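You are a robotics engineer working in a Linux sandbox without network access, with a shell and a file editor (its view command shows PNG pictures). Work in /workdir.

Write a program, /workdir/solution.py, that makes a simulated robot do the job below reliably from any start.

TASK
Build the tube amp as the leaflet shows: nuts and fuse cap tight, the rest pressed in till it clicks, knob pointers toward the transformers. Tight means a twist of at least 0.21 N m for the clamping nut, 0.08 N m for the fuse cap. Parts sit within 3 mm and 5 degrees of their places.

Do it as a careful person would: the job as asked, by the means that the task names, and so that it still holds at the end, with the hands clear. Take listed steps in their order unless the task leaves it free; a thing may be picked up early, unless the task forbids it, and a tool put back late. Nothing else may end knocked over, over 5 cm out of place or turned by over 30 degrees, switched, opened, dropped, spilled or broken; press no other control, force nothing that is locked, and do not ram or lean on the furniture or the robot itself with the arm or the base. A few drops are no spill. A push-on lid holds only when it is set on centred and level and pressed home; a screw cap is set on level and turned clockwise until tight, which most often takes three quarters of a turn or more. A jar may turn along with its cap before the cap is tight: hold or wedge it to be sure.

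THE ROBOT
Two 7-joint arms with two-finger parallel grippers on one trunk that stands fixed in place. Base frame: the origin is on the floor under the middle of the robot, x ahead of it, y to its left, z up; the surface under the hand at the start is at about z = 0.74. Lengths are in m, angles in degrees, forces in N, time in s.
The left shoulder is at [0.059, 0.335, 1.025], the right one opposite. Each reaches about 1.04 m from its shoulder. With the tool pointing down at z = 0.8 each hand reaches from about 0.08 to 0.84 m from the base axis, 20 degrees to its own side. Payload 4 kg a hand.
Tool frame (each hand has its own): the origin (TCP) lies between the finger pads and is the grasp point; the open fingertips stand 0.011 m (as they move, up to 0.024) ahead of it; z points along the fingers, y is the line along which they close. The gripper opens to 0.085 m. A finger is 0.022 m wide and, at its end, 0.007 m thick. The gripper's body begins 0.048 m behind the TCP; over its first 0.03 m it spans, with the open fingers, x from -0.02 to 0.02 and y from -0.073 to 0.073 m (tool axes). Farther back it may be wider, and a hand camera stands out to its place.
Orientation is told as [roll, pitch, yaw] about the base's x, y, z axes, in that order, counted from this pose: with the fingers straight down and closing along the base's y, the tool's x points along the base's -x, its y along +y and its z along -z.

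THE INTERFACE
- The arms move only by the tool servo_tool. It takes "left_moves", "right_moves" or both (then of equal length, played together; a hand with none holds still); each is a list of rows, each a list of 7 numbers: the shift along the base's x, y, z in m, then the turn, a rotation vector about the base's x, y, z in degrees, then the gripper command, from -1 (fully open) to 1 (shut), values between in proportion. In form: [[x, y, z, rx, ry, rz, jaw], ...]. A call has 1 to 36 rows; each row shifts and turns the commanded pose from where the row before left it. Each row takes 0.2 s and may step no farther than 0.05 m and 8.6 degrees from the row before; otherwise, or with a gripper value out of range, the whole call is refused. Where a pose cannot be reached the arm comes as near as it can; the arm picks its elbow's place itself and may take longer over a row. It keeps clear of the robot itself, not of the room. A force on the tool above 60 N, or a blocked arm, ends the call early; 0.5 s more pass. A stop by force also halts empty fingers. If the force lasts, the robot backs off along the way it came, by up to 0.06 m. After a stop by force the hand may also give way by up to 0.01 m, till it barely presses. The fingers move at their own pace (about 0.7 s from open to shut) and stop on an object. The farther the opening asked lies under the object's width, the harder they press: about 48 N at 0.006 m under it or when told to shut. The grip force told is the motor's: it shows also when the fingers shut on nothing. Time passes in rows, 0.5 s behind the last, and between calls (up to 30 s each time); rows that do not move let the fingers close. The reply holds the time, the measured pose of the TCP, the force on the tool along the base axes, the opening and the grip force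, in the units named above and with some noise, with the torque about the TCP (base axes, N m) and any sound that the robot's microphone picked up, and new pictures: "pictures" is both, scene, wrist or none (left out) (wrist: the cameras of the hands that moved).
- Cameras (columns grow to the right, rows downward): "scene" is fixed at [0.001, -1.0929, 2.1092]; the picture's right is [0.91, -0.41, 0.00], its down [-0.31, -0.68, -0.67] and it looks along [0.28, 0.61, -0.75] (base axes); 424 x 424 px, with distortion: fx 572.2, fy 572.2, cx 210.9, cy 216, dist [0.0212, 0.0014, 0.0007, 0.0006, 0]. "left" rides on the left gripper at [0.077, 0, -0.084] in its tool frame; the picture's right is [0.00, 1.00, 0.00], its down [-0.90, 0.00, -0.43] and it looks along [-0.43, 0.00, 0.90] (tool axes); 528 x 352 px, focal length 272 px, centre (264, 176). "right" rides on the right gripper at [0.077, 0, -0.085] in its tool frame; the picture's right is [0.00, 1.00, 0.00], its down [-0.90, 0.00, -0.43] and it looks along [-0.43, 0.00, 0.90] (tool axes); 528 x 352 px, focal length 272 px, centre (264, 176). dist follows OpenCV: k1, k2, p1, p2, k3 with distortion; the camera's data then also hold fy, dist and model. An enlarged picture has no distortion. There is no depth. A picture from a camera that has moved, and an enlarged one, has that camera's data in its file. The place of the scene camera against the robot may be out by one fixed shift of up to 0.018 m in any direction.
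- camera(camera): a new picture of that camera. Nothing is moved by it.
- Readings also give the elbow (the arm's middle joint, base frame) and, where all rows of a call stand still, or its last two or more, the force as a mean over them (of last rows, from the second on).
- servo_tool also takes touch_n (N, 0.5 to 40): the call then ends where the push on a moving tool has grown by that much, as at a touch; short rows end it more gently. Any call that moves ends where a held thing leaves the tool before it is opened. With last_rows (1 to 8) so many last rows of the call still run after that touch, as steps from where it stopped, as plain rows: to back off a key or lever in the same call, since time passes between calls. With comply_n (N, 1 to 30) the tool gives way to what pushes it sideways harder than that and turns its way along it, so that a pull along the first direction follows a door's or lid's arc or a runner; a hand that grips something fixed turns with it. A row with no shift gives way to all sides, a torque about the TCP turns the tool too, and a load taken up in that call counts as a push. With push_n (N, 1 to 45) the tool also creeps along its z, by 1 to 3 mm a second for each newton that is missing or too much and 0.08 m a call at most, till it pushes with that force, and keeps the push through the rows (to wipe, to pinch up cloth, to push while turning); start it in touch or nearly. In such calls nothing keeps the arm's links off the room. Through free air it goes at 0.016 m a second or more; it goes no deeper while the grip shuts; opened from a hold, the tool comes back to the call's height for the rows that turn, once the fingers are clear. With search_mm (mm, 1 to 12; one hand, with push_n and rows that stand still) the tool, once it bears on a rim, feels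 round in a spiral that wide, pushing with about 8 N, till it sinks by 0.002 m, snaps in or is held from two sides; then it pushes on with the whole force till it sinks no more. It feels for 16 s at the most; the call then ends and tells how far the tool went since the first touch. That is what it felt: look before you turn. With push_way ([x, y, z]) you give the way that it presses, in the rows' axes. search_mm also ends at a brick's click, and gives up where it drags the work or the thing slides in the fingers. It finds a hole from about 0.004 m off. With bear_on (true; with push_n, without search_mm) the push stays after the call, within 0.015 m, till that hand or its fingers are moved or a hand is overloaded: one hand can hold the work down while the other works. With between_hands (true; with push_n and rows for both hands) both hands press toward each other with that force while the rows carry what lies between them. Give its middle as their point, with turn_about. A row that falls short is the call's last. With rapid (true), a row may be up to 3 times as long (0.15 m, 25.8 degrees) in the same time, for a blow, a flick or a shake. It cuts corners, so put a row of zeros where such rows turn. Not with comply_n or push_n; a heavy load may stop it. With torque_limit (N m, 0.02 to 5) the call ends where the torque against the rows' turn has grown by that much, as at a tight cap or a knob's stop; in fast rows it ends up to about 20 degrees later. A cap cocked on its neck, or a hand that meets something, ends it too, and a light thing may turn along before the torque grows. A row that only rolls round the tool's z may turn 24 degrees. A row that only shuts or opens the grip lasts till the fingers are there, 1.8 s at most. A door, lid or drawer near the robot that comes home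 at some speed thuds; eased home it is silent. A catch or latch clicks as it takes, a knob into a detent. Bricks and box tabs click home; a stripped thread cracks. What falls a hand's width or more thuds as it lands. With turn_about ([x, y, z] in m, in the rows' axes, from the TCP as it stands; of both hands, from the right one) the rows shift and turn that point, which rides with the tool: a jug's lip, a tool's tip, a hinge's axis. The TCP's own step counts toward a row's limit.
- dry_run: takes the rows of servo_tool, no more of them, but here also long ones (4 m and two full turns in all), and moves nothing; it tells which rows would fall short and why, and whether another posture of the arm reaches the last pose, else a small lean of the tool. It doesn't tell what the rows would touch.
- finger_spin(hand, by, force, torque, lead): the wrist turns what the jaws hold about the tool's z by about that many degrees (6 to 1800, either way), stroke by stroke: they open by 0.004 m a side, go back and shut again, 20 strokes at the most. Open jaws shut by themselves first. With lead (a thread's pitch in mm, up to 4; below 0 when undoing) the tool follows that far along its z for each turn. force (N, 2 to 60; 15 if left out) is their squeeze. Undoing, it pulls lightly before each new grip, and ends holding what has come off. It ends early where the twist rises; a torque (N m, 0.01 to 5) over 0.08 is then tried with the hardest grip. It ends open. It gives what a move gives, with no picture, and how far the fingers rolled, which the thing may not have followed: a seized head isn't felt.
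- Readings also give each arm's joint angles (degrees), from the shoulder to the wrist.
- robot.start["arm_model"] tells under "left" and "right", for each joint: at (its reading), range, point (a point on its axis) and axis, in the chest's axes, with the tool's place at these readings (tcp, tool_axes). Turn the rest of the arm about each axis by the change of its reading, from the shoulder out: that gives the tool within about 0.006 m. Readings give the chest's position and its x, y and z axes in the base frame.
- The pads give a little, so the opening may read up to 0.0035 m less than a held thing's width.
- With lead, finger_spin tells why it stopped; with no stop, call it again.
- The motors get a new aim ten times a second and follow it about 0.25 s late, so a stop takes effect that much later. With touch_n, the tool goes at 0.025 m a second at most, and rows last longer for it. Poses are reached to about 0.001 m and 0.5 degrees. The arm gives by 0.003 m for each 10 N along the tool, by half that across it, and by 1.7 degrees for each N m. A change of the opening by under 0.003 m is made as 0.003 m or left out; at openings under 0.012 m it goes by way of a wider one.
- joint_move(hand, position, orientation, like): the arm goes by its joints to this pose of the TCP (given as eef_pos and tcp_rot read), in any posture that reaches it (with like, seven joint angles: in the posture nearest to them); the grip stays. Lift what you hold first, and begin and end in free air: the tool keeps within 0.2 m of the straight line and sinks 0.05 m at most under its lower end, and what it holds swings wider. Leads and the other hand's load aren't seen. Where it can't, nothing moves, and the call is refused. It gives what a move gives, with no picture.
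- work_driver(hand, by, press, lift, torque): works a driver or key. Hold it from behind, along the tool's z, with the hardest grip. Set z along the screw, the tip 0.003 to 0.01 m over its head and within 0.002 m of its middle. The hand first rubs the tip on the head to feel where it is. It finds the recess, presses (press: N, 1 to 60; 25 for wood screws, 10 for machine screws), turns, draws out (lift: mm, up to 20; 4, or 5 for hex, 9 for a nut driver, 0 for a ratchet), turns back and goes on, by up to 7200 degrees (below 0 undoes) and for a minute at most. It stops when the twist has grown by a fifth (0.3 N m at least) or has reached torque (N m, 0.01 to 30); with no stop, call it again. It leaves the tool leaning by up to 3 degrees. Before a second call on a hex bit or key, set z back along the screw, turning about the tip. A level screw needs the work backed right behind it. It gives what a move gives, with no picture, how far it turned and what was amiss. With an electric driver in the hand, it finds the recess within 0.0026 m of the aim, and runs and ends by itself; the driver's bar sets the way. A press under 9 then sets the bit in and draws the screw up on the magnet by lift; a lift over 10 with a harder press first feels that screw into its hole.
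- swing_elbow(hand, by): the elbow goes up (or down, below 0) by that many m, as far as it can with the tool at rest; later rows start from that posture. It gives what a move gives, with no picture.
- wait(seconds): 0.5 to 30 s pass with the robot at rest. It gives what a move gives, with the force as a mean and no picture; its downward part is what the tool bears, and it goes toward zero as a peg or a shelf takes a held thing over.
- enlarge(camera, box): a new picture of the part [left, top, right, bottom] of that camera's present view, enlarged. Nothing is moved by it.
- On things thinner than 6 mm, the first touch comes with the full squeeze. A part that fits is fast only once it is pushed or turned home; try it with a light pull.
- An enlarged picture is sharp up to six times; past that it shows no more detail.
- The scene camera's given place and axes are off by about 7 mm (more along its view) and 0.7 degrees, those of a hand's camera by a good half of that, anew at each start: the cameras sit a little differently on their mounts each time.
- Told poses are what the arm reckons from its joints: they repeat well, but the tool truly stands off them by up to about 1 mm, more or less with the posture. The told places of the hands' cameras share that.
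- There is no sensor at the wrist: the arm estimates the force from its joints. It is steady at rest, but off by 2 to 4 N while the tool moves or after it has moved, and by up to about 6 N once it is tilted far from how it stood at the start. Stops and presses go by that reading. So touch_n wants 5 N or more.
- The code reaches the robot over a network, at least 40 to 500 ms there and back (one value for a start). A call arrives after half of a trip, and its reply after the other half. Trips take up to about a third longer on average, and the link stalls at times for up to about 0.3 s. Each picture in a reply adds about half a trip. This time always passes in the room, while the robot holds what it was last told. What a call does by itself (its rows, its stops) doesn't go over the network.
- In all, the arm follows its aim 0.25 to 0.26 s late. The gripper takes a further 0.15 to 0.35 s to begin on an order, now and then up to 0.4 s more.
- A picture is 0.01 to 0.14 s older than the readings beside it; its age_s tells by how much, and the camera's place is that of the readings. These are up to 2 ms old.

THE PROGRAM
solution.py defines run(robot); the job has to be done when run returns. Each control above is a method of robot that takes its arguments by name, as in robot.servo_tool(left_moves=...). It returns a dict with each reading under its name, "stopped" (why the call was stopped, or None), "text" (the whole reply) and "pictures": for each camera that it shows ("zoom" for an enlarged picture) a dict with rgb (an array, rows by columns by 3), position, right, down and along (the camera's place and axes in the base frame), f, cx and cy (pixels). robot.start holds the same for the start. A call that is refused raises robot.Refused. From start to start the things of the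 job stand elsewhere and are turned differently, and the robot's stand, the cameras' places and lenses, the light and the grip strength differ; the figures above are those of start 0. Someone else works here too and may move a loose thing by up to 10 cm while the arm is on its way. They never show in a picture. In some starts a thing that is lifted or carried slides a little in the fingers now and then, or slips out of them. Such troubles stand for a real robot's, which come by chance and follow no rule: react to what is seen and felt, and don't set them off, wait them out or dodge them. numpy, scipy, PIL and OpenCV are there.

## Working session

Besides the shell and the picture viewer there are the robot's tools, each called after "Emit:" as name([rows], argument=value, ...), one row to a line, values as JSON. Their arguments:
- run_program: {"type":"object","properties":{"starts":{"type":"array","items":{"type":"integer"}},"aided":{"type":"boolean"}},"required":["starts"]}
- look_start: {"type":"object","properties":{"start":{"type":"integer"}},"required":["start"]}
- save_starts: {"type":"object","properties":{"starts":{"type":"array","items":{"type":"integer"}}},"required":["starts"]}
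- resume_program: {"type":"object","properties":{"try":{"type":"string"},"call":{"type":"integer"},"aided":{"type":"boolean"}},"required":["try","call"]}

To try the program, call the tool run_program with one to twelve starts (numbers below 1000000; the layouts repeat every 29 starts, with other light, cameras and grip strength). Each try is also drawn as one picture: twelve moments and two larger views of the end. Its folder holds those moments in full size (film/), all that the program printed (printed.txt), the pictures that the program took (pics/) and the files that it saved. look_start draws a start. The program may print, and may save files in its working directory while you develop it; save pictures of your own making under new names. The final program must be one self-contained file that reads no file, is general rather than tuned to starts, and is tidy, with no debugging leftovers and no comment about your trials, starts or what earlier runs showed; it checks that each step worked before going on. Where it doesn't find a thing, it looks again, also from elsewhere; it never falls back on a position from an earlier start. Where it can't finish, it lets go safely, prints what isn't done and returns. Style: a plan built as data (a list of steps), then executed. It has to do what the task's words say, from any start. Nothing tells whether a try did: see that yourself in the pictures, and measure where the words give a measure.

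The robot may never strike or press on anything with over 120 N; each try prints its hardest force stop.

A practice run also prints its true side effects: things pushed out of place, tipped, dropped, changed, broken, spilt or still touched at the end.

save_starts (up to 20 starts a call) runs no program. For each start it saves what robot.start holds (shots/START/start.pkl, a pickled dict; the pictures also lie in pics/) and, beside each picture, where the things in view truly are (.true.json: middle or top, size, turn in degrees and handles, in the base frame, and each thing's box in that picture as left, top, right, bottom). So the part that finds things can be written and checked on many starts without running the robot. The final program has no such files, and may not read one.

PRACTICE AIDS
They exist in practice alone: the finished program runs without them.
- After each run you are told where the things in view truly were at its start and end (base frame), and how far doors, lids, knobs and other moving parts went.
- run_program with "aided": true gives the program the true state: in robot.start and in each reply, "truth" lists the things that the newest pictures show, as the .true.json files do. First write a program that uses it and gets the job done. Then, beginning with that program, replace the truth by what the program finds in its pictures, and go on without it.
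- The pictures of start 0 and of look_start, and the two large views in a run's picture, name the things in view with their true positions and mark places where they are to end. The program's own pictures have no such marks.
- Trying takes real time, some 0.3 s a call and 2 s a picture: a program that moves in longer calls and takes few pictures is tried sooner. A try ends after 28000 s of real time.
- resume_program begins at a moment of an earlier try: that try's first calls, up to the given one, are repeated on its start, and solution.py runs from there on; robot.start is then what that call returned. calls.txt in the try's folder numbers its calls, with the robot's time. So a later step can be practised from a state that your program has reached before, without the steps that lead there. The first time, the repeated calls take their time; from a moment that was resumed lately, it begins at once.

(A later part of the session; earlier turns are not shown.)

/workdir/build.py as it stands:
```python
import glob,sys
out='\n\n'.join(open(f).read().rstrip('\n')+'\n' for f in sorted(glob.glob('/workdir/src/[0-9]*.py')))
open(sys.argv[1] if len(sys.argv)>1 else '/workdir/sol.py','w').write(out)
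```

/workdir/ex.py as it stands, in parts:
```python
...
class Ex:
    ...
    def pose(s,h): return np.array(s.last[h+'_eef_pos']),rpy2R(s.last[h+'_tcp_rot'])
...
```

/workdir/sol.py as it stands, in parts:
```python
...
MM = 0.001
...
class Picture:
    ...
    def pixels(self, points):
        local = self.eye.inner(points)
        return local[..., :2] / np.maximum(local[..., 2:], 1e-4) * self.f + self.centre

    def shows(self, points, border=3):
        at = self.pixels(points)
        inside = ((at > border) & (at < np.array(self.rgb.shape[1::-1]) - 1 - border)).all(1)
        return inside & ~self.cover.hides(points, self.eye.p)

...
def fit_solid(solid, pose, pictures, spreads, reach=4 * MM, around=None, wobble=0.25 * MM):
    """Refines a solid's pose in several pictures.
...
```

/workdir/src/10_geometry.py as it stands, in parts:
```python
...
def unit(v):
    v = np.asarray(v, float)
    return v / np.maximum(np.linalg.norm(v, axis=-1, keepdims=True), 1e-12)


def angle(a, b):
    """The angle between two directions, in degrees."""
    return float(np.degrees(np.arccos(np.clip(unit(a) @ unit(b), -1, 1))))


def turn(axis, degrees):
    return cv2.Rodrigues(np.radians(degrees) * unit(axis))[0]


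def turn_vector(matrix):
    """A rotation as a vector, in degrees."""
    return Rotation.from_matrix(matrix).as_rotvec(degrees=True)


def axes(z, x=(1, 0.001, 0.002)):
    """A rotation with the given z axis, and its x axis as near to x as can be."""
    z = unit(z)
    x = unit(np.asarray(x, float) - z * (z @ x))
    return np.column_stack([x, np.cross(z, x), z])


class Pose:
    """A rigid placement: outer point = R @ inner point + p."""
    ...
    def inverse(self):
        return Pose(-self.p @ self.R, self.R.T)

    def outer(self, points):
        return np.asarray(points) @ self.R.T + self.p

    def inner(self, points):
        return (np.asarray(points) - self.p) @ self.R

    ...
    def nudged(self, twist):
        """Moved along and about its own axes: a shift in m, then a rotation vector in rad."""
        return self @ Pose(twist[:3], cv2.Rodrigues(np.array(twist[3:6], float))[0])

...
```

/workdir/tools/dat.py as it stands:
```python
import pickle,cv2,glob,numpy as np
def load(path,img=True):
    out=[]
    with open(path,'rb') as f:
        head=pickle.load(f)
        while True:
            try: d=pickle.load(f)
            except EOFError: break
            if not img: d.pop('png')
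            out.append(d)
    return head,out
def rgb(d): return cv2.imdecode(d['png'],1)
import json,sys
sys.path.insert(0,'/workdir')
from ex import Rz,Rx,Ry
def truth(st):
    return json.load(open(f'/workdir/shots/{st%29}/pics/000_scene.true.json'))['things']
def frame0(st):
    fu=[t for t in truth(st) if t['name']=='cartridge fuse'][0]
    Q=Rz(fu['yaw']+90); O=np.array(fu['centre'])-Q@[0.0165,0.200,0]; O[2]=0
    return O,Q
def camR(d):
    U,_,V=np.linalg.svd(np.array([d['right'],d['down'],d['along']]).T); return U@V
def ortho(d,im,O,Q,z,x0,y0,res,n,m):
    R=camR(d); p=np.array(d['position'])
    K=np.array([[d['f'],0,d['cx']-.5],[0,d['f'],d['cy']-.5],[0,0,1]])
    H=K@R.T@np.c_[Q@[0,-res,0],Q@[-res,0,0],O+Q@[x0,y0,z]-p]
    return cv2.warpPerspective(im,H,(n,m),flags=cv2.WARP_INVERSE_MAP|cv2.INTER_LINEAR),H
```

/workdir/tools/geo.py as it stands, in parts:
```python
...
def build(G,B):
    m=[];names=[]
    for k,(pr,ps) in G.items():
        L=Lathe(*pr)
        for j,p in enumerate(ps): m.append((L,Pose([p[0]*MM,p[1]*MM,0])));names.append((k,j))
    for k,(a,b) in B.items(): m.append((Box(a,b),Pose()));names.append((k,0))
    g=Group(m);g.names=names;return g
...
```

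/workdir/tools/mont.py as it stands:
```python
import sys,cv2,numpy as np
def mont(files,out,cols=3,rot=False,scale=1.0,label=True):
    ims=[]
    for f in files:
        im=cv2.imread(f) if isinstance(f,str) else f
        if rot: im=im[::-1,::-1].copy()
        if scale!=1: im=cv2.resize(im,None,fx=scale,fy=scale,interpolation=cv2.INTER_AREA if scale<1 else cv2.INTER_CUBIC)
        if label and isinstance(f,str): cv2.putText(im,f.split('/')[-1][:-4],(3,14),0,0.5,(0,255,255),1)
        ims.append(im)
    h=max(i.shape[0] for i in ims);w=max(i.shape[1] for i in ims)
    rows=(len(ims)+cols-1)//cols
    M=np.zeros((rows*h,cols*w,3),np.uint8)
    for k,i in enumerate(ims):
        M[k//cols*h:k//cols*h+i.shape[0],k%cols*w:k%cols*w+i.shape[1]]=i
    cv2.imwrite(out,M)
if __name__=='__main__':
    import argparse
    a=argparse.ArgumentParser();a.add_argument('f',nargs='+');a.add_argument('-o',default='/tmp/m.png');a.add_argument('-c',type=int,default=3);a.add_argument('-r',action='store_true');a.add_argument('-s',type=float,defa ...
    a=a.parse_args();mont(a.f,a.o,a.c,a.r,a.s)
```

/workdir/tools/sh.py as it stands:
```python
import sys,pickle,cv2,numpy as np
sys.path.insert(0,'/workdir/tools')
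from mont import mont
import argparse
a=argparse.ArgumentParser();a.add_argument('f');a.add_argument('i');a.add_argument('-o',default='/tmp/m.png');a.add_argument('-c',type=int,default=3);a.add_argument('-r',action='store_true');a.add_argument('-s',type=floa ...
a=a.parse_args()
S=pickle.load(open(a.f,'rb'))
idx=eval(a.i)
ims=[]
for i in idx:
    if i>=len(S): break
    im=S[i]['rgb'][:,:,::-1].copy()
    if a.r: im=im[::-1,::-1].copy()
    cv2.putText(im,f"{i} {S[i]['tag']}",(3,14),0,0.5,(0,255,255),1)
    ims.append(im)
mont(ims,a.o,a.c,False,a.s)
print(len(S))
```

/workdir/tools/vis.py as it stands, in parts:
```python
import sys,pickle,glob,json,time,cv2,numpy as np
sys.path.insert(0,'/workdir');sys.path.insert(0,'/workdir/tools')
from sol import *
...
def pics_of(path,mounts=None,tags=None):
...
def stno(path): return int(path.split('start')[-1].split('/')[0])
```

View /tmp/m.png

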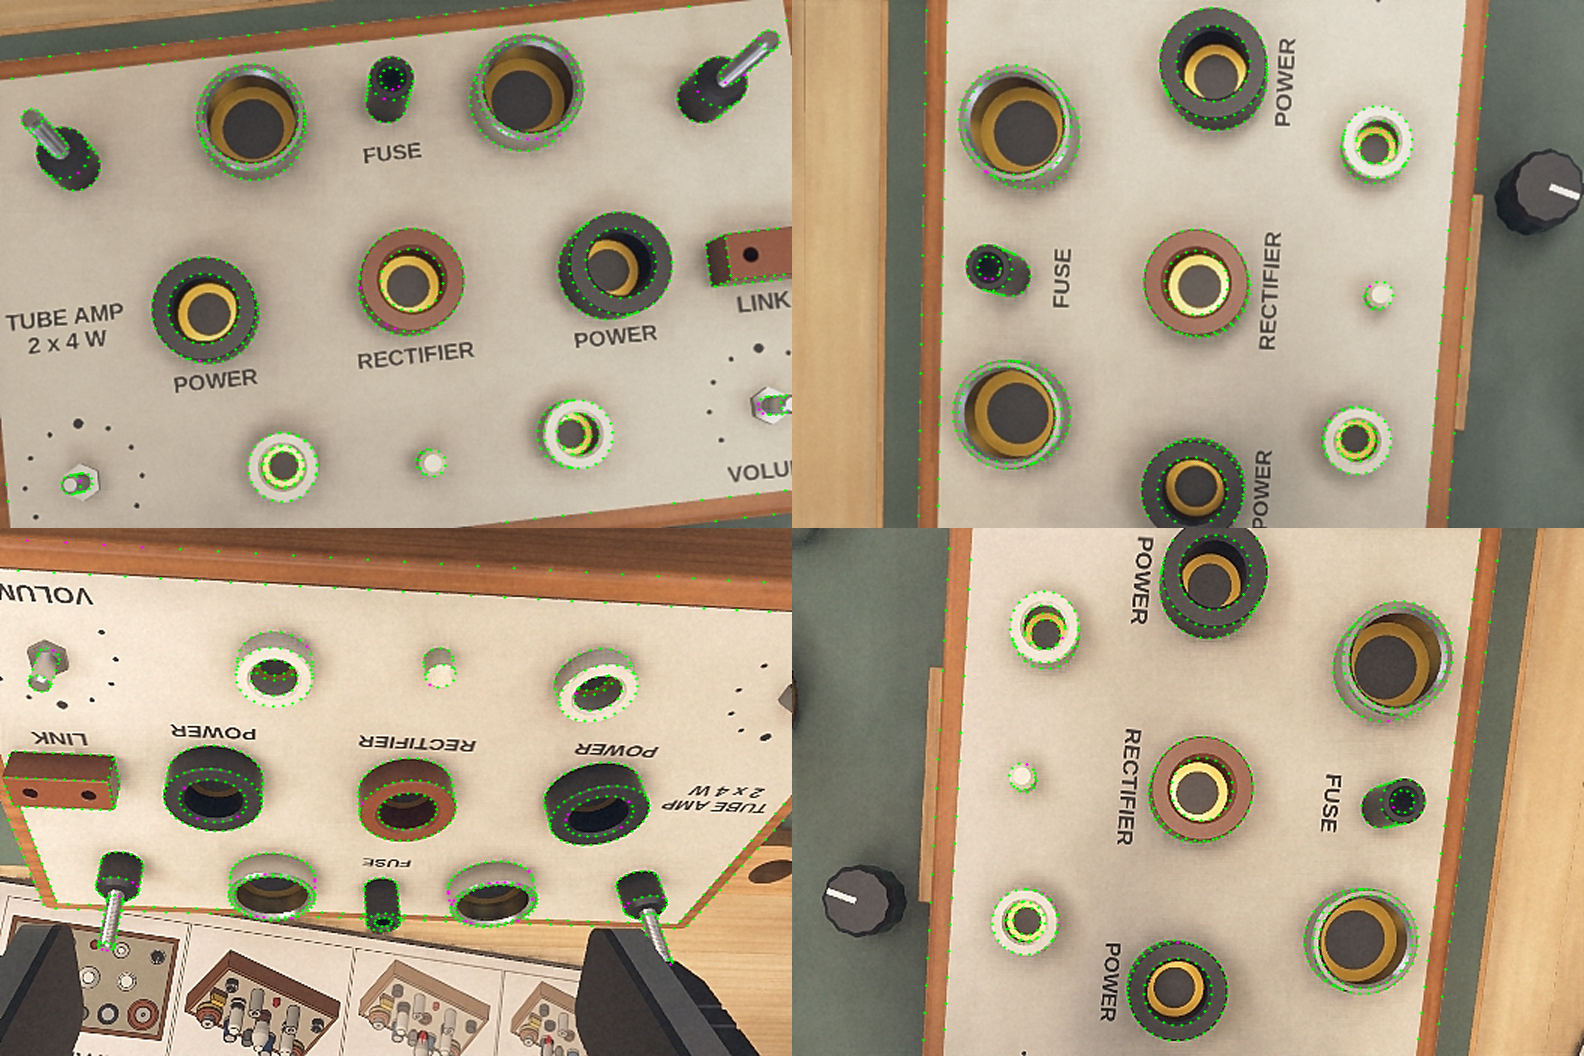

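```bash
cd /workdir && cat > tools/chassis2.py <<'E'
from geo import *
def sock(ro,h,ri,rc,rd,ch=1.5,fl=-.3): return [(0,0),(ro,0),(ro,h),(ri,h),(ri,fl),(rd,fl),(0,fl)]
G=dict(
 power=[sock(16.3,10.1,11,0,7.1),[(-4,66),(-4,-66)]],
 rect=[sock(16.3,10.1,11,0,7.1),[(-2,0)]],
 cap=[sock(17.2,9.9,15.4,0,10.3),[(56,45),(56,-45)]],
 small=[sock(10.9,7,6.7,0,4.7),[(-56,47),(-56,-47)]],
 holder=[[(0,0),(6.8,0),(6.8,16.8),(3.4,16.8),(3.4,1),(0,1)],[(60,0)]],
 stud=[[(0,0),(8.2,0),(8.2,11.7),(3,16.5),(3,36.6),(0,36.6)],[(50,105),(50,-105)]],
 shaft=[[(0,0),(3,0),(3,11.7),(0,11.7)],[(-54,112),(-54,-112)]],
 post=[[(0,0),(4.1,0),(4.1,7.3),(0,7.3)],[(-60,0)]],
)
B=dict(plate=[(-82,-137,-5),(82,137,0)],body=[(-89.5,-144.3,-44),(89.5,144.3,-2)],link=[(-13.4,-132.8,0),(1.4,-99.3,11.5)])
def calib(C,pose,P,fingers=None,mounts=None,stages=(3,1.5,1.2),zs=.01):
    sides=('left','right'); mounts=dict(mounts) if mounts else {s:Pose() for s in sides}
    groups={}; 
    for p in P: groups.setdefault((p.side,tuple(p.tool.p)),[]).append(p)
    groups=list(groups.values())
    return groups
if __name__=='__main__':
  C=build(G,B); out={}
  for path in sorted(glob.glob('runs/0[01][790]_start*/data.pkl'),key=stno):
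    st=stno(path)
    P=pics_of(path,tags=('cal','calz')); O,Q=dat.frame0(st); res=[]
    for a,b in zip(P[::2],P[1::2]):
        f=fit_solid(C,Pose(O+Z*.799+Q@[.003,0,0],Q),[a],[5,5,5,.5,.5,1],reach=.010)
        f=fit_solid(C,f.pose,[a,b],[3,3,3,1,1,1],reach=.002,wobble=1e-5)
        res.append((a.side,a.told,f.pose,f.support,a.i,a.tool,a.joints))
    out[path]=res; print(st,len(res),np.round([r[3] for r in res],2))
  pickle.dump(out,open('/tmp/calposes.pkl','wb'))
E
time python3 tools/chassis2.py
```

```text
0 14 [0.66 0.66 0.67 0.66 0.7  0.64 0.64 0.7  0.7  0.69 0.7  0.72 0.65 0.69]
1 14 [0.66 0.   0.66 0.63 0.68 0.7  0.65 0.65 0.64 0.67 0.65 0.68 0.66 0.64]
2 14 [0.7  0.69 0.72 0.69 0.73 0.67 0.7  0.68 0.66 0.68 0.68 0.69 0.64 0.69]
3 14 [0.66 0.64 0.67 0.65 0.68 0.63 0.64 0.63 0.62 0.63 0.63 0.65 0.6  0.63]
4 14 [0.53 0.52 0.58 0.55 0.56 0.5  0.57 0.61 0.63 0.66 0.62 0.66 0.62 0.65]
5 14 [0.66 0.65 0.68 0.67 0.69 0.63 0.66 0.59 0.59 0.62 0.59 0.62 0.56 0.6 ]
6 14 [0.71 0.69 0.7  0.67 0.67 0.65 0.69 0.71 0.68 0.7  0.68 0.67 0.65 0.68]
7 14 [0.59 0.56 0.56 0.55 0.52 0.48 0.55 0.72 0.7  0.7  0.7  0.67 0.64 0.7 ]
8 14 [0.63 0.6  0.59 0.57 0.55 0.52 0.59 0.64 0.58 0.59 0.59 0.57 0.55 0.59]
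9 14 [0.69 0.66 0.68 0.64 0.63 0.62 0.66 0.73 0.7  0.71 0.69 0.7  0.67 0.7 ]
10 14 [0.62 0.58 0.59 0.56 0.54 0.52 0.21 0.69 0.64 0.67 0.66 0.64 0.62 0.66]
11 14 [0.6  0.55 0.56 0.54 0.53 0.51 0.55 0.68 0.64 0.65 0.62 0.62 0.6  0.62]
12 13 [0.68 0.66 0.66 0.64 0.62 0.59 0.65 0.64 0.6  0.61 0.59 0.56 0.6 ]
13 13 [0.63 0.6  0.59 0.57 0.55 0.6  0.74 0.7  0.72 0.71 0.69 0.67 0.71]
14 14 [0.61 0.57 0.57 0.56 0.53 0.49 0.56 0.72 0.69 0.69 0.69 0.68 0.65 0.66]
15 14 [0.7  0.67 0.69 0.66 0.65 0.64 0.67 0.73 0.7  0.73 0.71 0.7  0.69 0.7 ]
16 14 [0.73 0.72 0.73 0.7  0.7  0.68 0.71 0.65 0.6  0.63 0.61 0.6  0.57 0.61]
17 14 [0.66 0.62 0.64 0.6  0.6  0.58 0.62 0.71 0.66 0.69 0.67 0.67 0.64 0.67]
18 14 [0.73 0.69 0.72 0.7  0.69 0.67 0.71 0.72 0.71 0.72 0.72 0.7  0.66 0.71]
19 14 [0.69 0.66 0.67 0.65 0.65 0.61 0.65 0.73 0.69 0.72 0.7  0.71 0.67 0.7 ]
20 14 [0.71 0.69 0.7  0.68 0.67 0.64 0.69 0.74 0.71 0.72 0.72 0.69 0.65 0.72]
21 14 [0.62 0.57 0.59 0.57 0.55 0.52 0.58 0.63 0.58 0.59 0.58 0.56 0.53 0.58]
22 14 [0.7  0.67 0.69 0.68 0.66 0.65 0.68 0.66 0.63 0.64 0.64 0.61 0.58 0.63]
23 14 [0.74 0.71 0.73 0.71 0.7  0.68 0.72 0.66 0.64 0.66 0.65 0.62 0.59 0.64]
24 14 [0.62 0.58 0.57 0.57 0.58 0.53 0.59 0.66 0.63 0.64 0.65 0.61 0.56 0.64]
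25 14 [0.68 0.66 0.67 0.65 0.63 0.6  0.66 0.7  0.66 0.69 0.68 0.65 0.63 0.68]
26 14 [0.7  0.67 0.7  0.67 0.66 0.64 0.67 0.68 0.65 0.68 0.67 0.63 0.62 0.66]
27 14 [0.72 0.68 0.7  0.69 0.68 0.66 0.7  0.64 0.61 0.62 0.6  0.58 0.56 0.6 ]
28 14 [0.69 0.66 0.68 0.65 0.64 0.62 0.66 0.69 0.65 0.67 0.66 0.64 0.63 0.66]
30 13 [0.74 0.71 0.73 0.7  0.69 0.68 0.72 0.69 0.66 0.66 0.65 0.61 0.66]
real	1m16.710s
user	2m26.517s
sys	0m0.669s
```

```bash
cd /workdir && cat > tools/he.py <<'E'
from vis import *
from scipy.optimize import least_squares
np.set_printoptions(precision=2,suppress=True,linewidth=170)
D=pickle.load(open('/tmp/calposes.pkl','rb')); A=[];out={};RES=[]
for path,res in D.items():
    res=[r for r in res if r[3]>.4]; C0=res[0][2]; C0=Pose(C0.p,axes(Z,C0.R[:,0]))
    def F(x,raw=False):
        C=C0.nudged(x[:6]); m={'left':Pose().nudged(x[6:12]),'right':Pose().nudged(x[12:])}; o=[]
        for s,told,pose,*_ in res:
            E=told@m[s]@told.inverse()@pose
            o.append(np.r_[(E.p-C.p)/MM,turn_vector(E.R@C.R.T)])
        o=np.array(o)
        if raw: return o,C,m
        return np.r_[(o/[.3,.3,.3,.12,.12,.06]).ravel(),x[3:5]/.002,x[6:9]/.003,x[12:15]/.003,x[9:12]/.006,x[15:]/.006]
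    x=least_squares(F,np.zeros(18),x_scale=1e-3).x; o,C,m=F(x,True); out[path]=(C,m)
    A.append(np.r_[C.p[2]*1e3,np.degrees(x[3:5]),x[6:9]*1e3,np.degrees(x[9:12]),x[12:15]*1e3,np.degrees(x[15:])]);RES.append(o)
    if len(A)%4==0: print(stno(path),A[-1],o.std(0))
A=np.array(A);print(A.mean(0));print(A.std(0));print(np.vstack(RES).std(0))
print(np.mean([o for o in RES if len(o)==14][6:],0)); print(np.std([o for o in RES if len(o)==14][6:],0)[:7])
pickle.dump(out,open('/tmp/he.pkl','wb'))
E
python3 tools/he.py
```

```text
3 [800.2   -0.03   0.03   1.93   2.92  -5.45  -0.12   0.17   0.69  -2.09   1.67  -9.01  -0.35   0.26  -0.01] [0.18 0.33 0.13 0.04 0.07 0.01]
7 [800.    -0.     0.09  -4.32  -2.75   6.09   0.1   -0.01   0.43  -4.75   0.25   8.77  -0.43   0.38   0.02] [0.23 0.4  0.11 0.05 0.09 0.01]
11 [800.95   0.02   0.06   1.62   0.56   2.16  -0.23  -0.16   0.29  -0.71   2.41  -0.76  -0.12   0.18   0.32] [0.31 0.34 0.18 0.07 0.11 0.02]
15 [800.03  -0.01   0.14  -4.89  -5.71   0.91   0.26   0.25   0.2   -3.32   0.59  -5.07  -0.22   0.04  -0.36] [0.15 0.12 0.15 0.04 0.08 0.01]
19 [799.75   0.03   0.16  -2.84   1.99  -4.25  -0.39   0.24   0.23  -1.28  -2.43  -0.16  -0.25  -0.5    0.05] [0.15 0.44 0.18 0.06 0.09 0.02]
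23 [799.56  -0.12   0.02  -4.3   -1.01  -3.72  -0.03  -0.09   0.18  -1.03  -1.06   4.45   0.09   0.3   -0.39] [0.35 0.95 0.2  0.1  0.09 0.03]
27 [800.39   0.01   0.11   0.08   0.79   4.31  -0.15   0.04  -0.29   2.4    4.68   7.32   0.06   0.24  -0.32] [0.19 0.16 0.16 0.04 0.09 0.02]
[800.28  -0.     0.06  -1.46   0.27  -0.72  -0.05  -0.05   0.17   0.31  -0.02  -0.78  -0.1    0.05   0.02]
[0.4  0.05 0.06 2.31 2.5  4.94 0.22 0.19 0.3  2.67 2.13 4.96 0.2  0.25 0.28]
[0.25 0.38 0.17 0.06 0.1  0.02]
[[ 0.03  0.1  -0.09  0.03 -0.09 -0.01]
 [ 0.04  0.19  0.04  0.02  0.02 -0.01]
 [ 0.06  0.17  0.01  0.06  0.03  0.01]
 [-0.03  0.07  0.01 -0.03  0.03  0.  ]
 [-0.05  0.16  0.08  0.    0.08  0.  ]
 [ 0.14  0.1  -0.02  0.02 -0.14  0.  ]
 [ 0.01  0.11 -0.    0.01  0.06 -0.01]
 [-0.   -0.13 -0.06 -0.06 -0.1  -0.01]
 [-0.06 -0.14 -0.1  -0.01  0.01  0.  ]
 [ 0.02 -0.14 -0.02 -0.05  0.09 -0.  ]
 [-0.07 -0.08  0.12  0.04  0.08  0.  ]
 [-0.14 -0.18  0.05  0.    0.08  0.01]
 [ 0.05 -0.09 -0.03 -0.   -0.12 -0.01]
 [-0.01 -0.14  0.03 -0.02  0.07  0.02]]
[[0.19 0.4  0.1  0.04 0.04 0.01]
 [0.3  0.49 0.15 0.06 0.06 0.02]
 [0.31 0.48 0.17 0.07 0.05 0.01]
 [0.2  0.37 0.12 0.05 0.04 0.02]
 [0.24 0.42 0.08 0.05 0.05 0.02]
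 [0.26 0.43 0.14 0.07 0.04 0.02]
 [0.24 0.22 0.15 0.04 0.08 0.02]]
```

```bash
cd /workdir && cp /tmp/he.pkl cal.pkl
python3 tools/sh.py runs/006_start14/shots.pkl "[2,3,6,7,10,11,14,15,18,19,22,23,34,35,38,39,42,43]" -c 3 -s 1
```

```text
46
```

View /tmp/m.png

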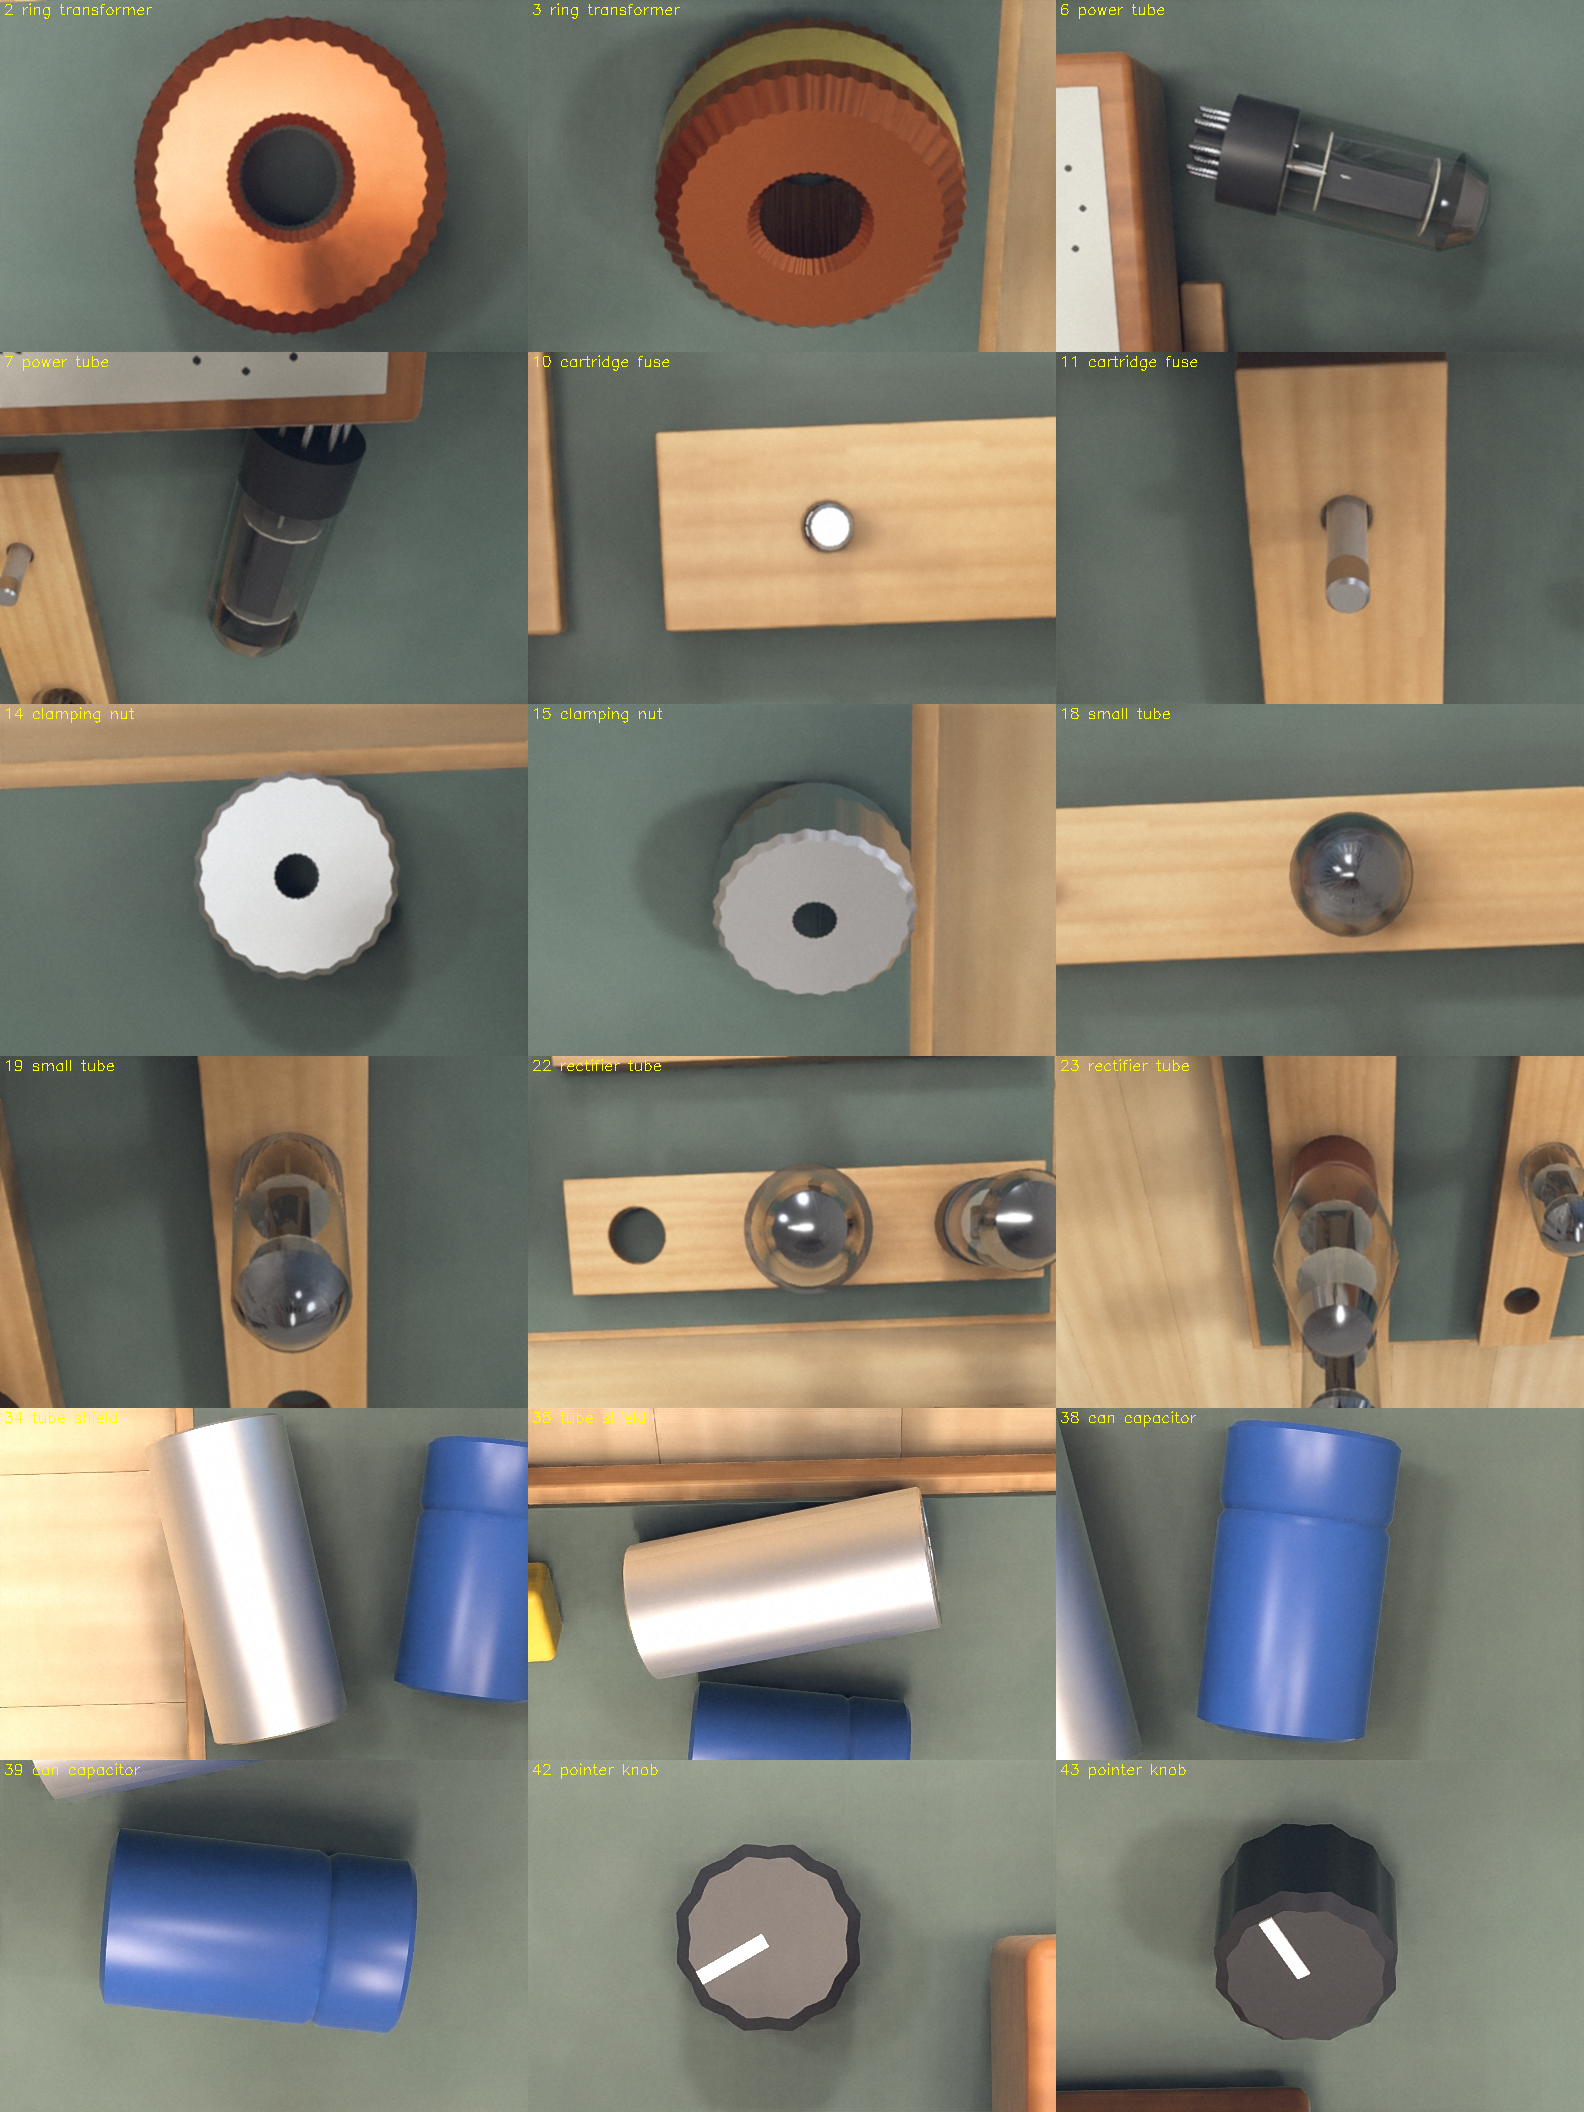

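```bash
cd /workdir && cat >> tools/vis.py <<'E'
CAL=pickle.load(open('/workdir/cal.pkl','rb'))
def run_pics(path,tags=('wide','zoom','cal','calz','ov')): return pics_of('/workdir/'+path,CAL[path][1],tags)
def side_view(pic,pose,w,h,res=.0002):
    """image of the plane through the part's axis (horizontal in the image), facing the camera"""
    up=unit(np.cross(pic.eye.p-pose.p,pose.z))
    a,b=np.meshgrid((np.arange(w)-w/2+.5)*res,(h/2-.5-np.arange(h))*res)
    uv=pic.pixels(pose.p+a[...,None]*pose.z+b[...,None]*up).astype(np.float32)
    return cv2.remap(pic.rgb,uv,None,cv2.INTER_CUBIC)[...,::-1].copy()
def grid(im,res=.2,z0=0):
    h,w=im.shape[:2]; o=im.copy()
    for z in range(-100,101,5):
        x=int(w/2+(z-z0)/res); cv2.line(o,(x,0),(x,h),(0,255,255) if z%10==0 else (255,255,0),1)
        y=int(h/2+z/res); cv2.line(o,(0,y),(w,y),(0,255,255) if z%10==0 else (255,255,0),1)
    o=cv2.addWeighted(im,.8,o,.2,0)
    for z in range(-100,101,10): cv2.putText(o,str(z),(int(w/2+(z-z0)/res)-8,10),0,.35,(0,0,255),1)
    return o
E
cat > tools/side0.py <<'E'
from vis import *
import collections
best=collections.defaultdict(list)
for path in CAL:
    st=stno(path); P=run_pics(path,('zoom',))
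    for t in dat.truth(st):
        if abs(t.get('tilt',0)-90)>3: continue
        c=np.array(t['centre']); a=turn(Z,t['yaw']+90)@X; pose=Pose(c,axes(a,Z))
        for p in P:
            if not p.shows(c+np.outer([-.6,.6],a)*t['size'][2],20).all(): continue
            d=p.eye.p-c; off=abs(90-angle(d,a)); res=np.linalg.norm(d)/p.f/MM
            sharp=cv2.Laplacian(p.rgb,cv2.CV_32F).std()
            if off<7: best[t['name']].append((res*10+off*.3-min(sharp,10)*.2,st,side_view(p,pose,520,230)))
    for k in best: best[k]=sorted(best[k],key=lambda x:x[0])[:12]
ims=[]
for k,v in best.items():
    seen=set();n=0
    for s,st,im in v:
        if st in seen or n>=3: continue
        seen.add(st);n+=1; im=grid(np.clip(im*min(1.8,110/im.mean()),0,255).astype(np.uint8)); cv2.putText(im,f'{k} {st}',(3,225),0,.5,(255,255,255),1); ims.append(im)
mont(ims,'/tmp/m.png',3)
E
time python3 tools/side0.py
```

```text
real	0m19.689s
user	0m19.651s
sys	0m0.504s
```

View /tmp/m.png

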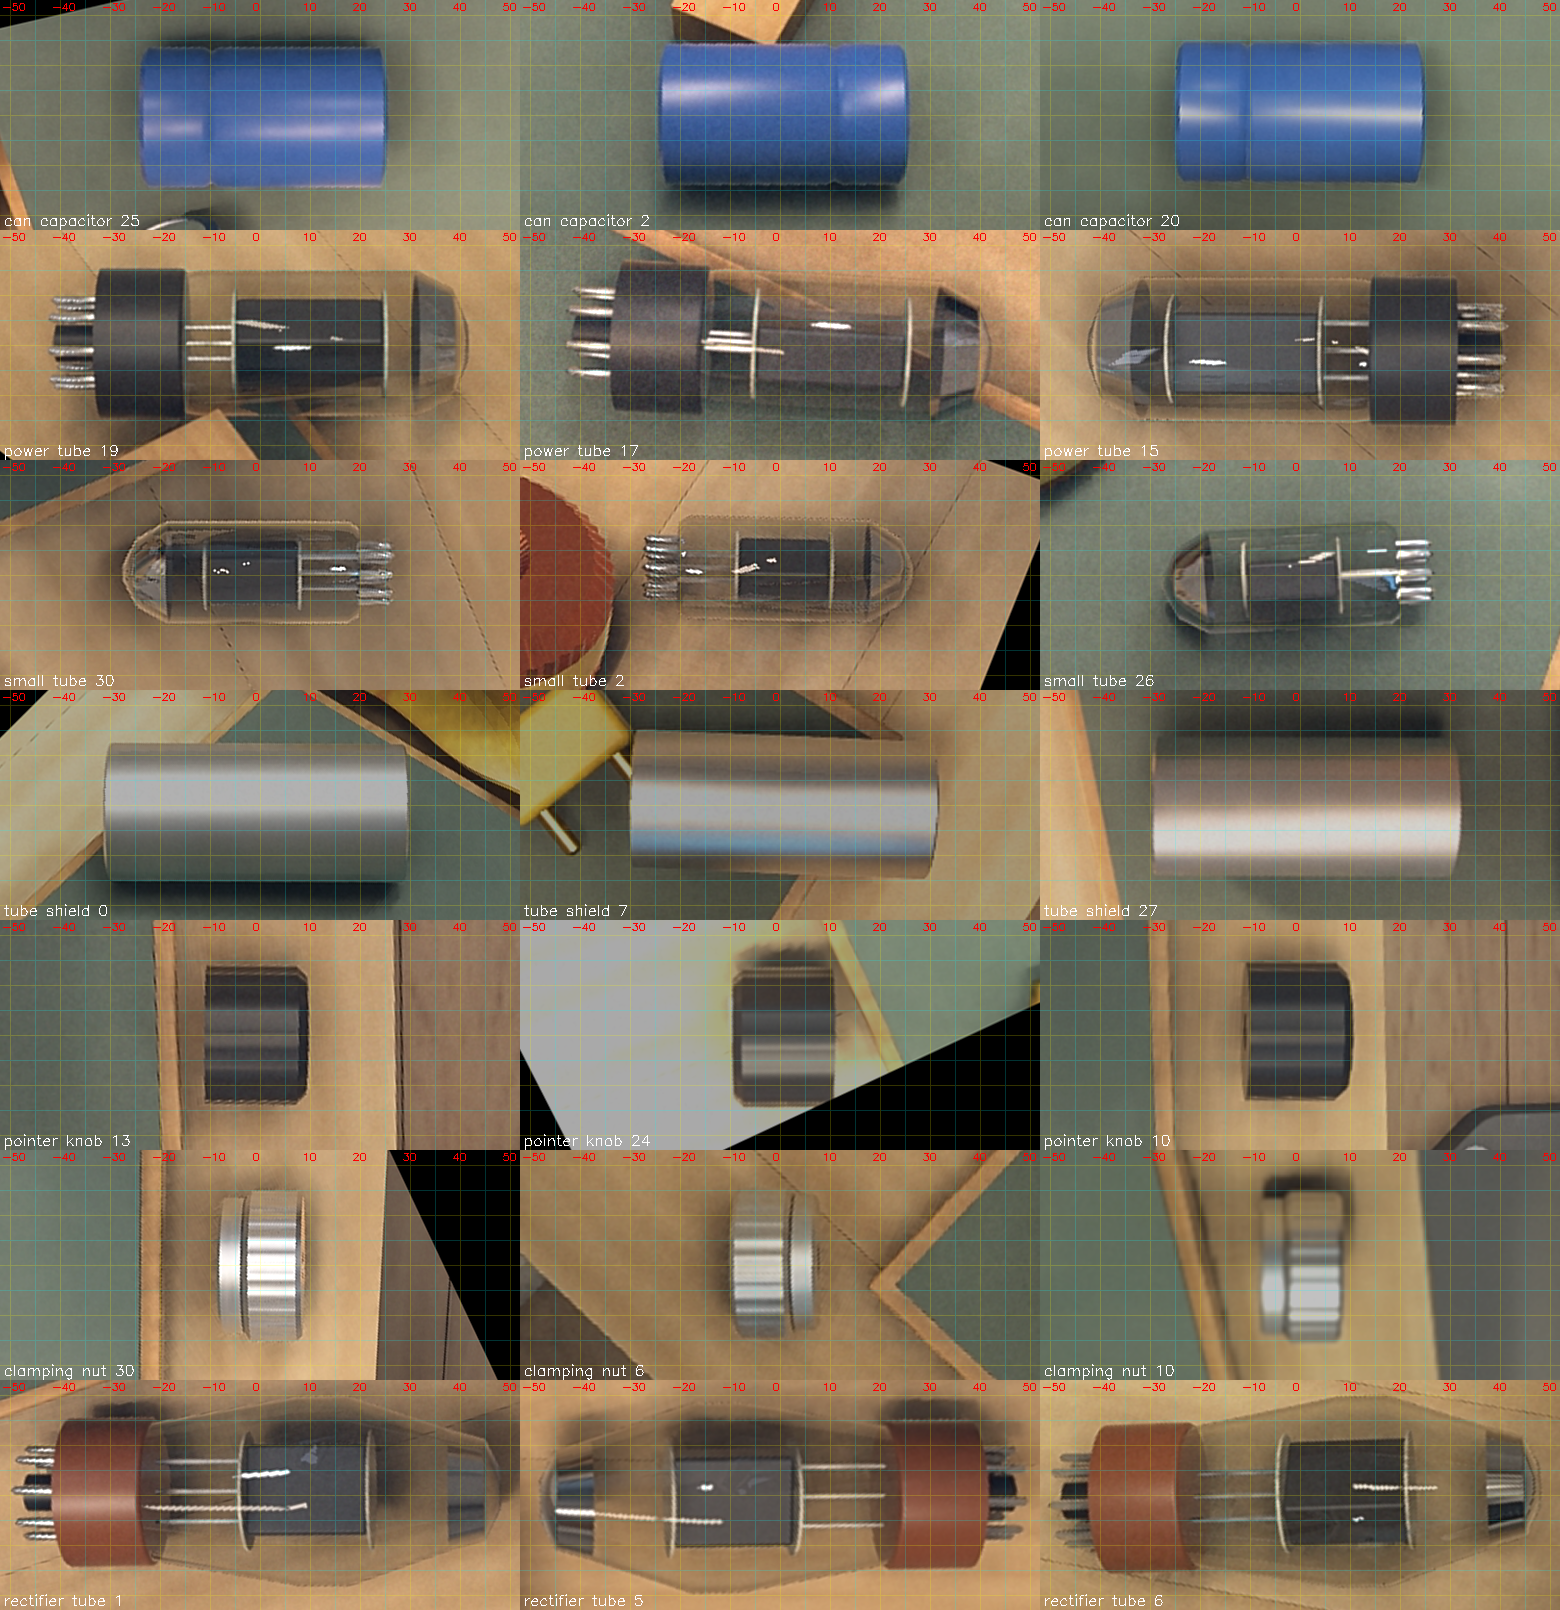

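```bash
cd /workdir && cat > tools/mosaic.py <<'E'
from vis import *
import warnings;warnings.filterwarnings('ignore')
RES=.001;X0,Y0,NX,NY=.30,.52,560,1040
def mosaic(path,z=.762,k=7):
    C=CAL[path][0];P=run_pics(path,('wide','ov','cal'))
    a,b=np.meshgrid(Y0-np.arange(NY)*RES,X0-np.arange(NX)*RES)
    W=C.outer(np.stack([b,a,0*a+z-C.p[2]],-1)); Ws=W[::8,::8].reshape(-1,3)
    ims=[];sc=[]
    for p in P:
        uv=p.pixels(W).astype(np.float32); im=cv2.remap(p.rgb,uv,None,cv2.INTER_LINEAR)
        ok=cv2.erode(p.shows(Ws).reshape(NX//8,NY//8).astype(np.uint8),np.ones((3,3)))
        s=(unit(p.eye.p-Ws)[:,2].reshape(ok.shape)*ok).astype(np.float32)
        ims.append(im);sc.append(cv2.resize(s,(NY,NX),interpolation=cv2.INTER_NEAREST))
    sc=np.array(sc);ims=np.array(ims);o=sc.argmax(0)
    return np.take_along_axis(ims,o[None,...,None],0)[0]
if __name__=='__main__':
    M={path:mosaic(path) for path in CAL}; pickle.dump(M,open('/tmp/mos.pkl','wb'))
E
time python3 tools/mosaic.py; cat > tools/mos2.py <<'E'
from mosaic import *
M=pickle.load(open('/tmp/mos.pkl','rb'));ims=[]
for path,im in list(M.items())[int(sys.argv[1]):int(sys.argv[2])]:
    im=im[...,::-1].copy();C=CAL[path][0]; im=np.clip(im*min(2,125/im.mean()),0,255).astype(np.uint8)
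    for t in dat.truth(stno(path)):
        q=C.inner(t['centre']);cv2.circle(im,(int((Y0-q[1])/RES),int((X0-q[0])/RES)),3,(255,0,255),-1)
    im=cv2.resize(im[30:,420:1020],None,fx=2/3,fy=2/3,interpolation=cv2.INTER_AREA)
    cv2.putText(im,str(stno(path)),(3,20),0,.7,(0,0,255),2);ims.append(im)
mont(ims,'/tmp/m.png',4)
E
python3 tools/mos2.py 0 16
```

```text
real	0m48.534s
user	0m44.411s
sys	0m7.184s
```

View /tmp/m.png

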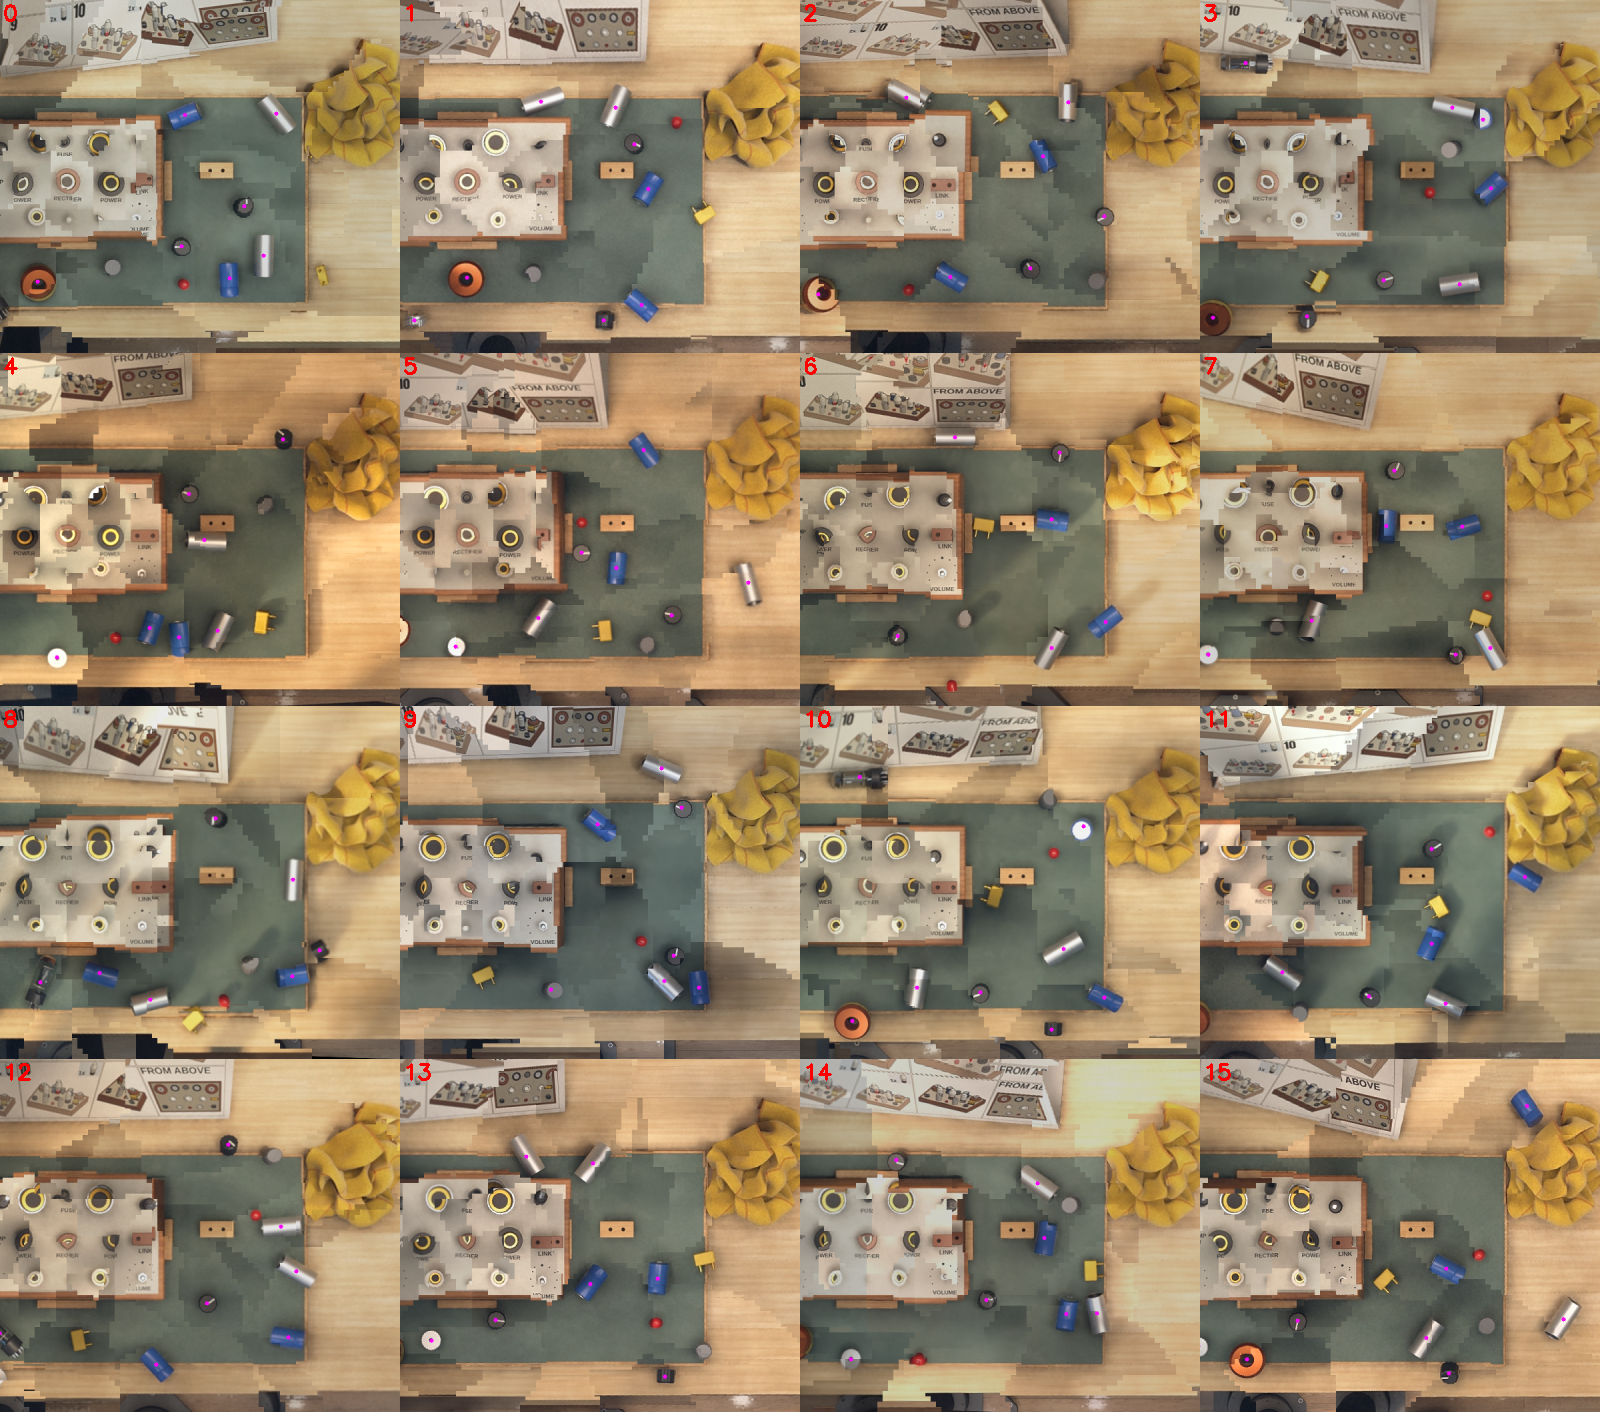

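```bash
cd /workdir && python3 tools/mos2.py 16 30
```

```text
(no output)
```

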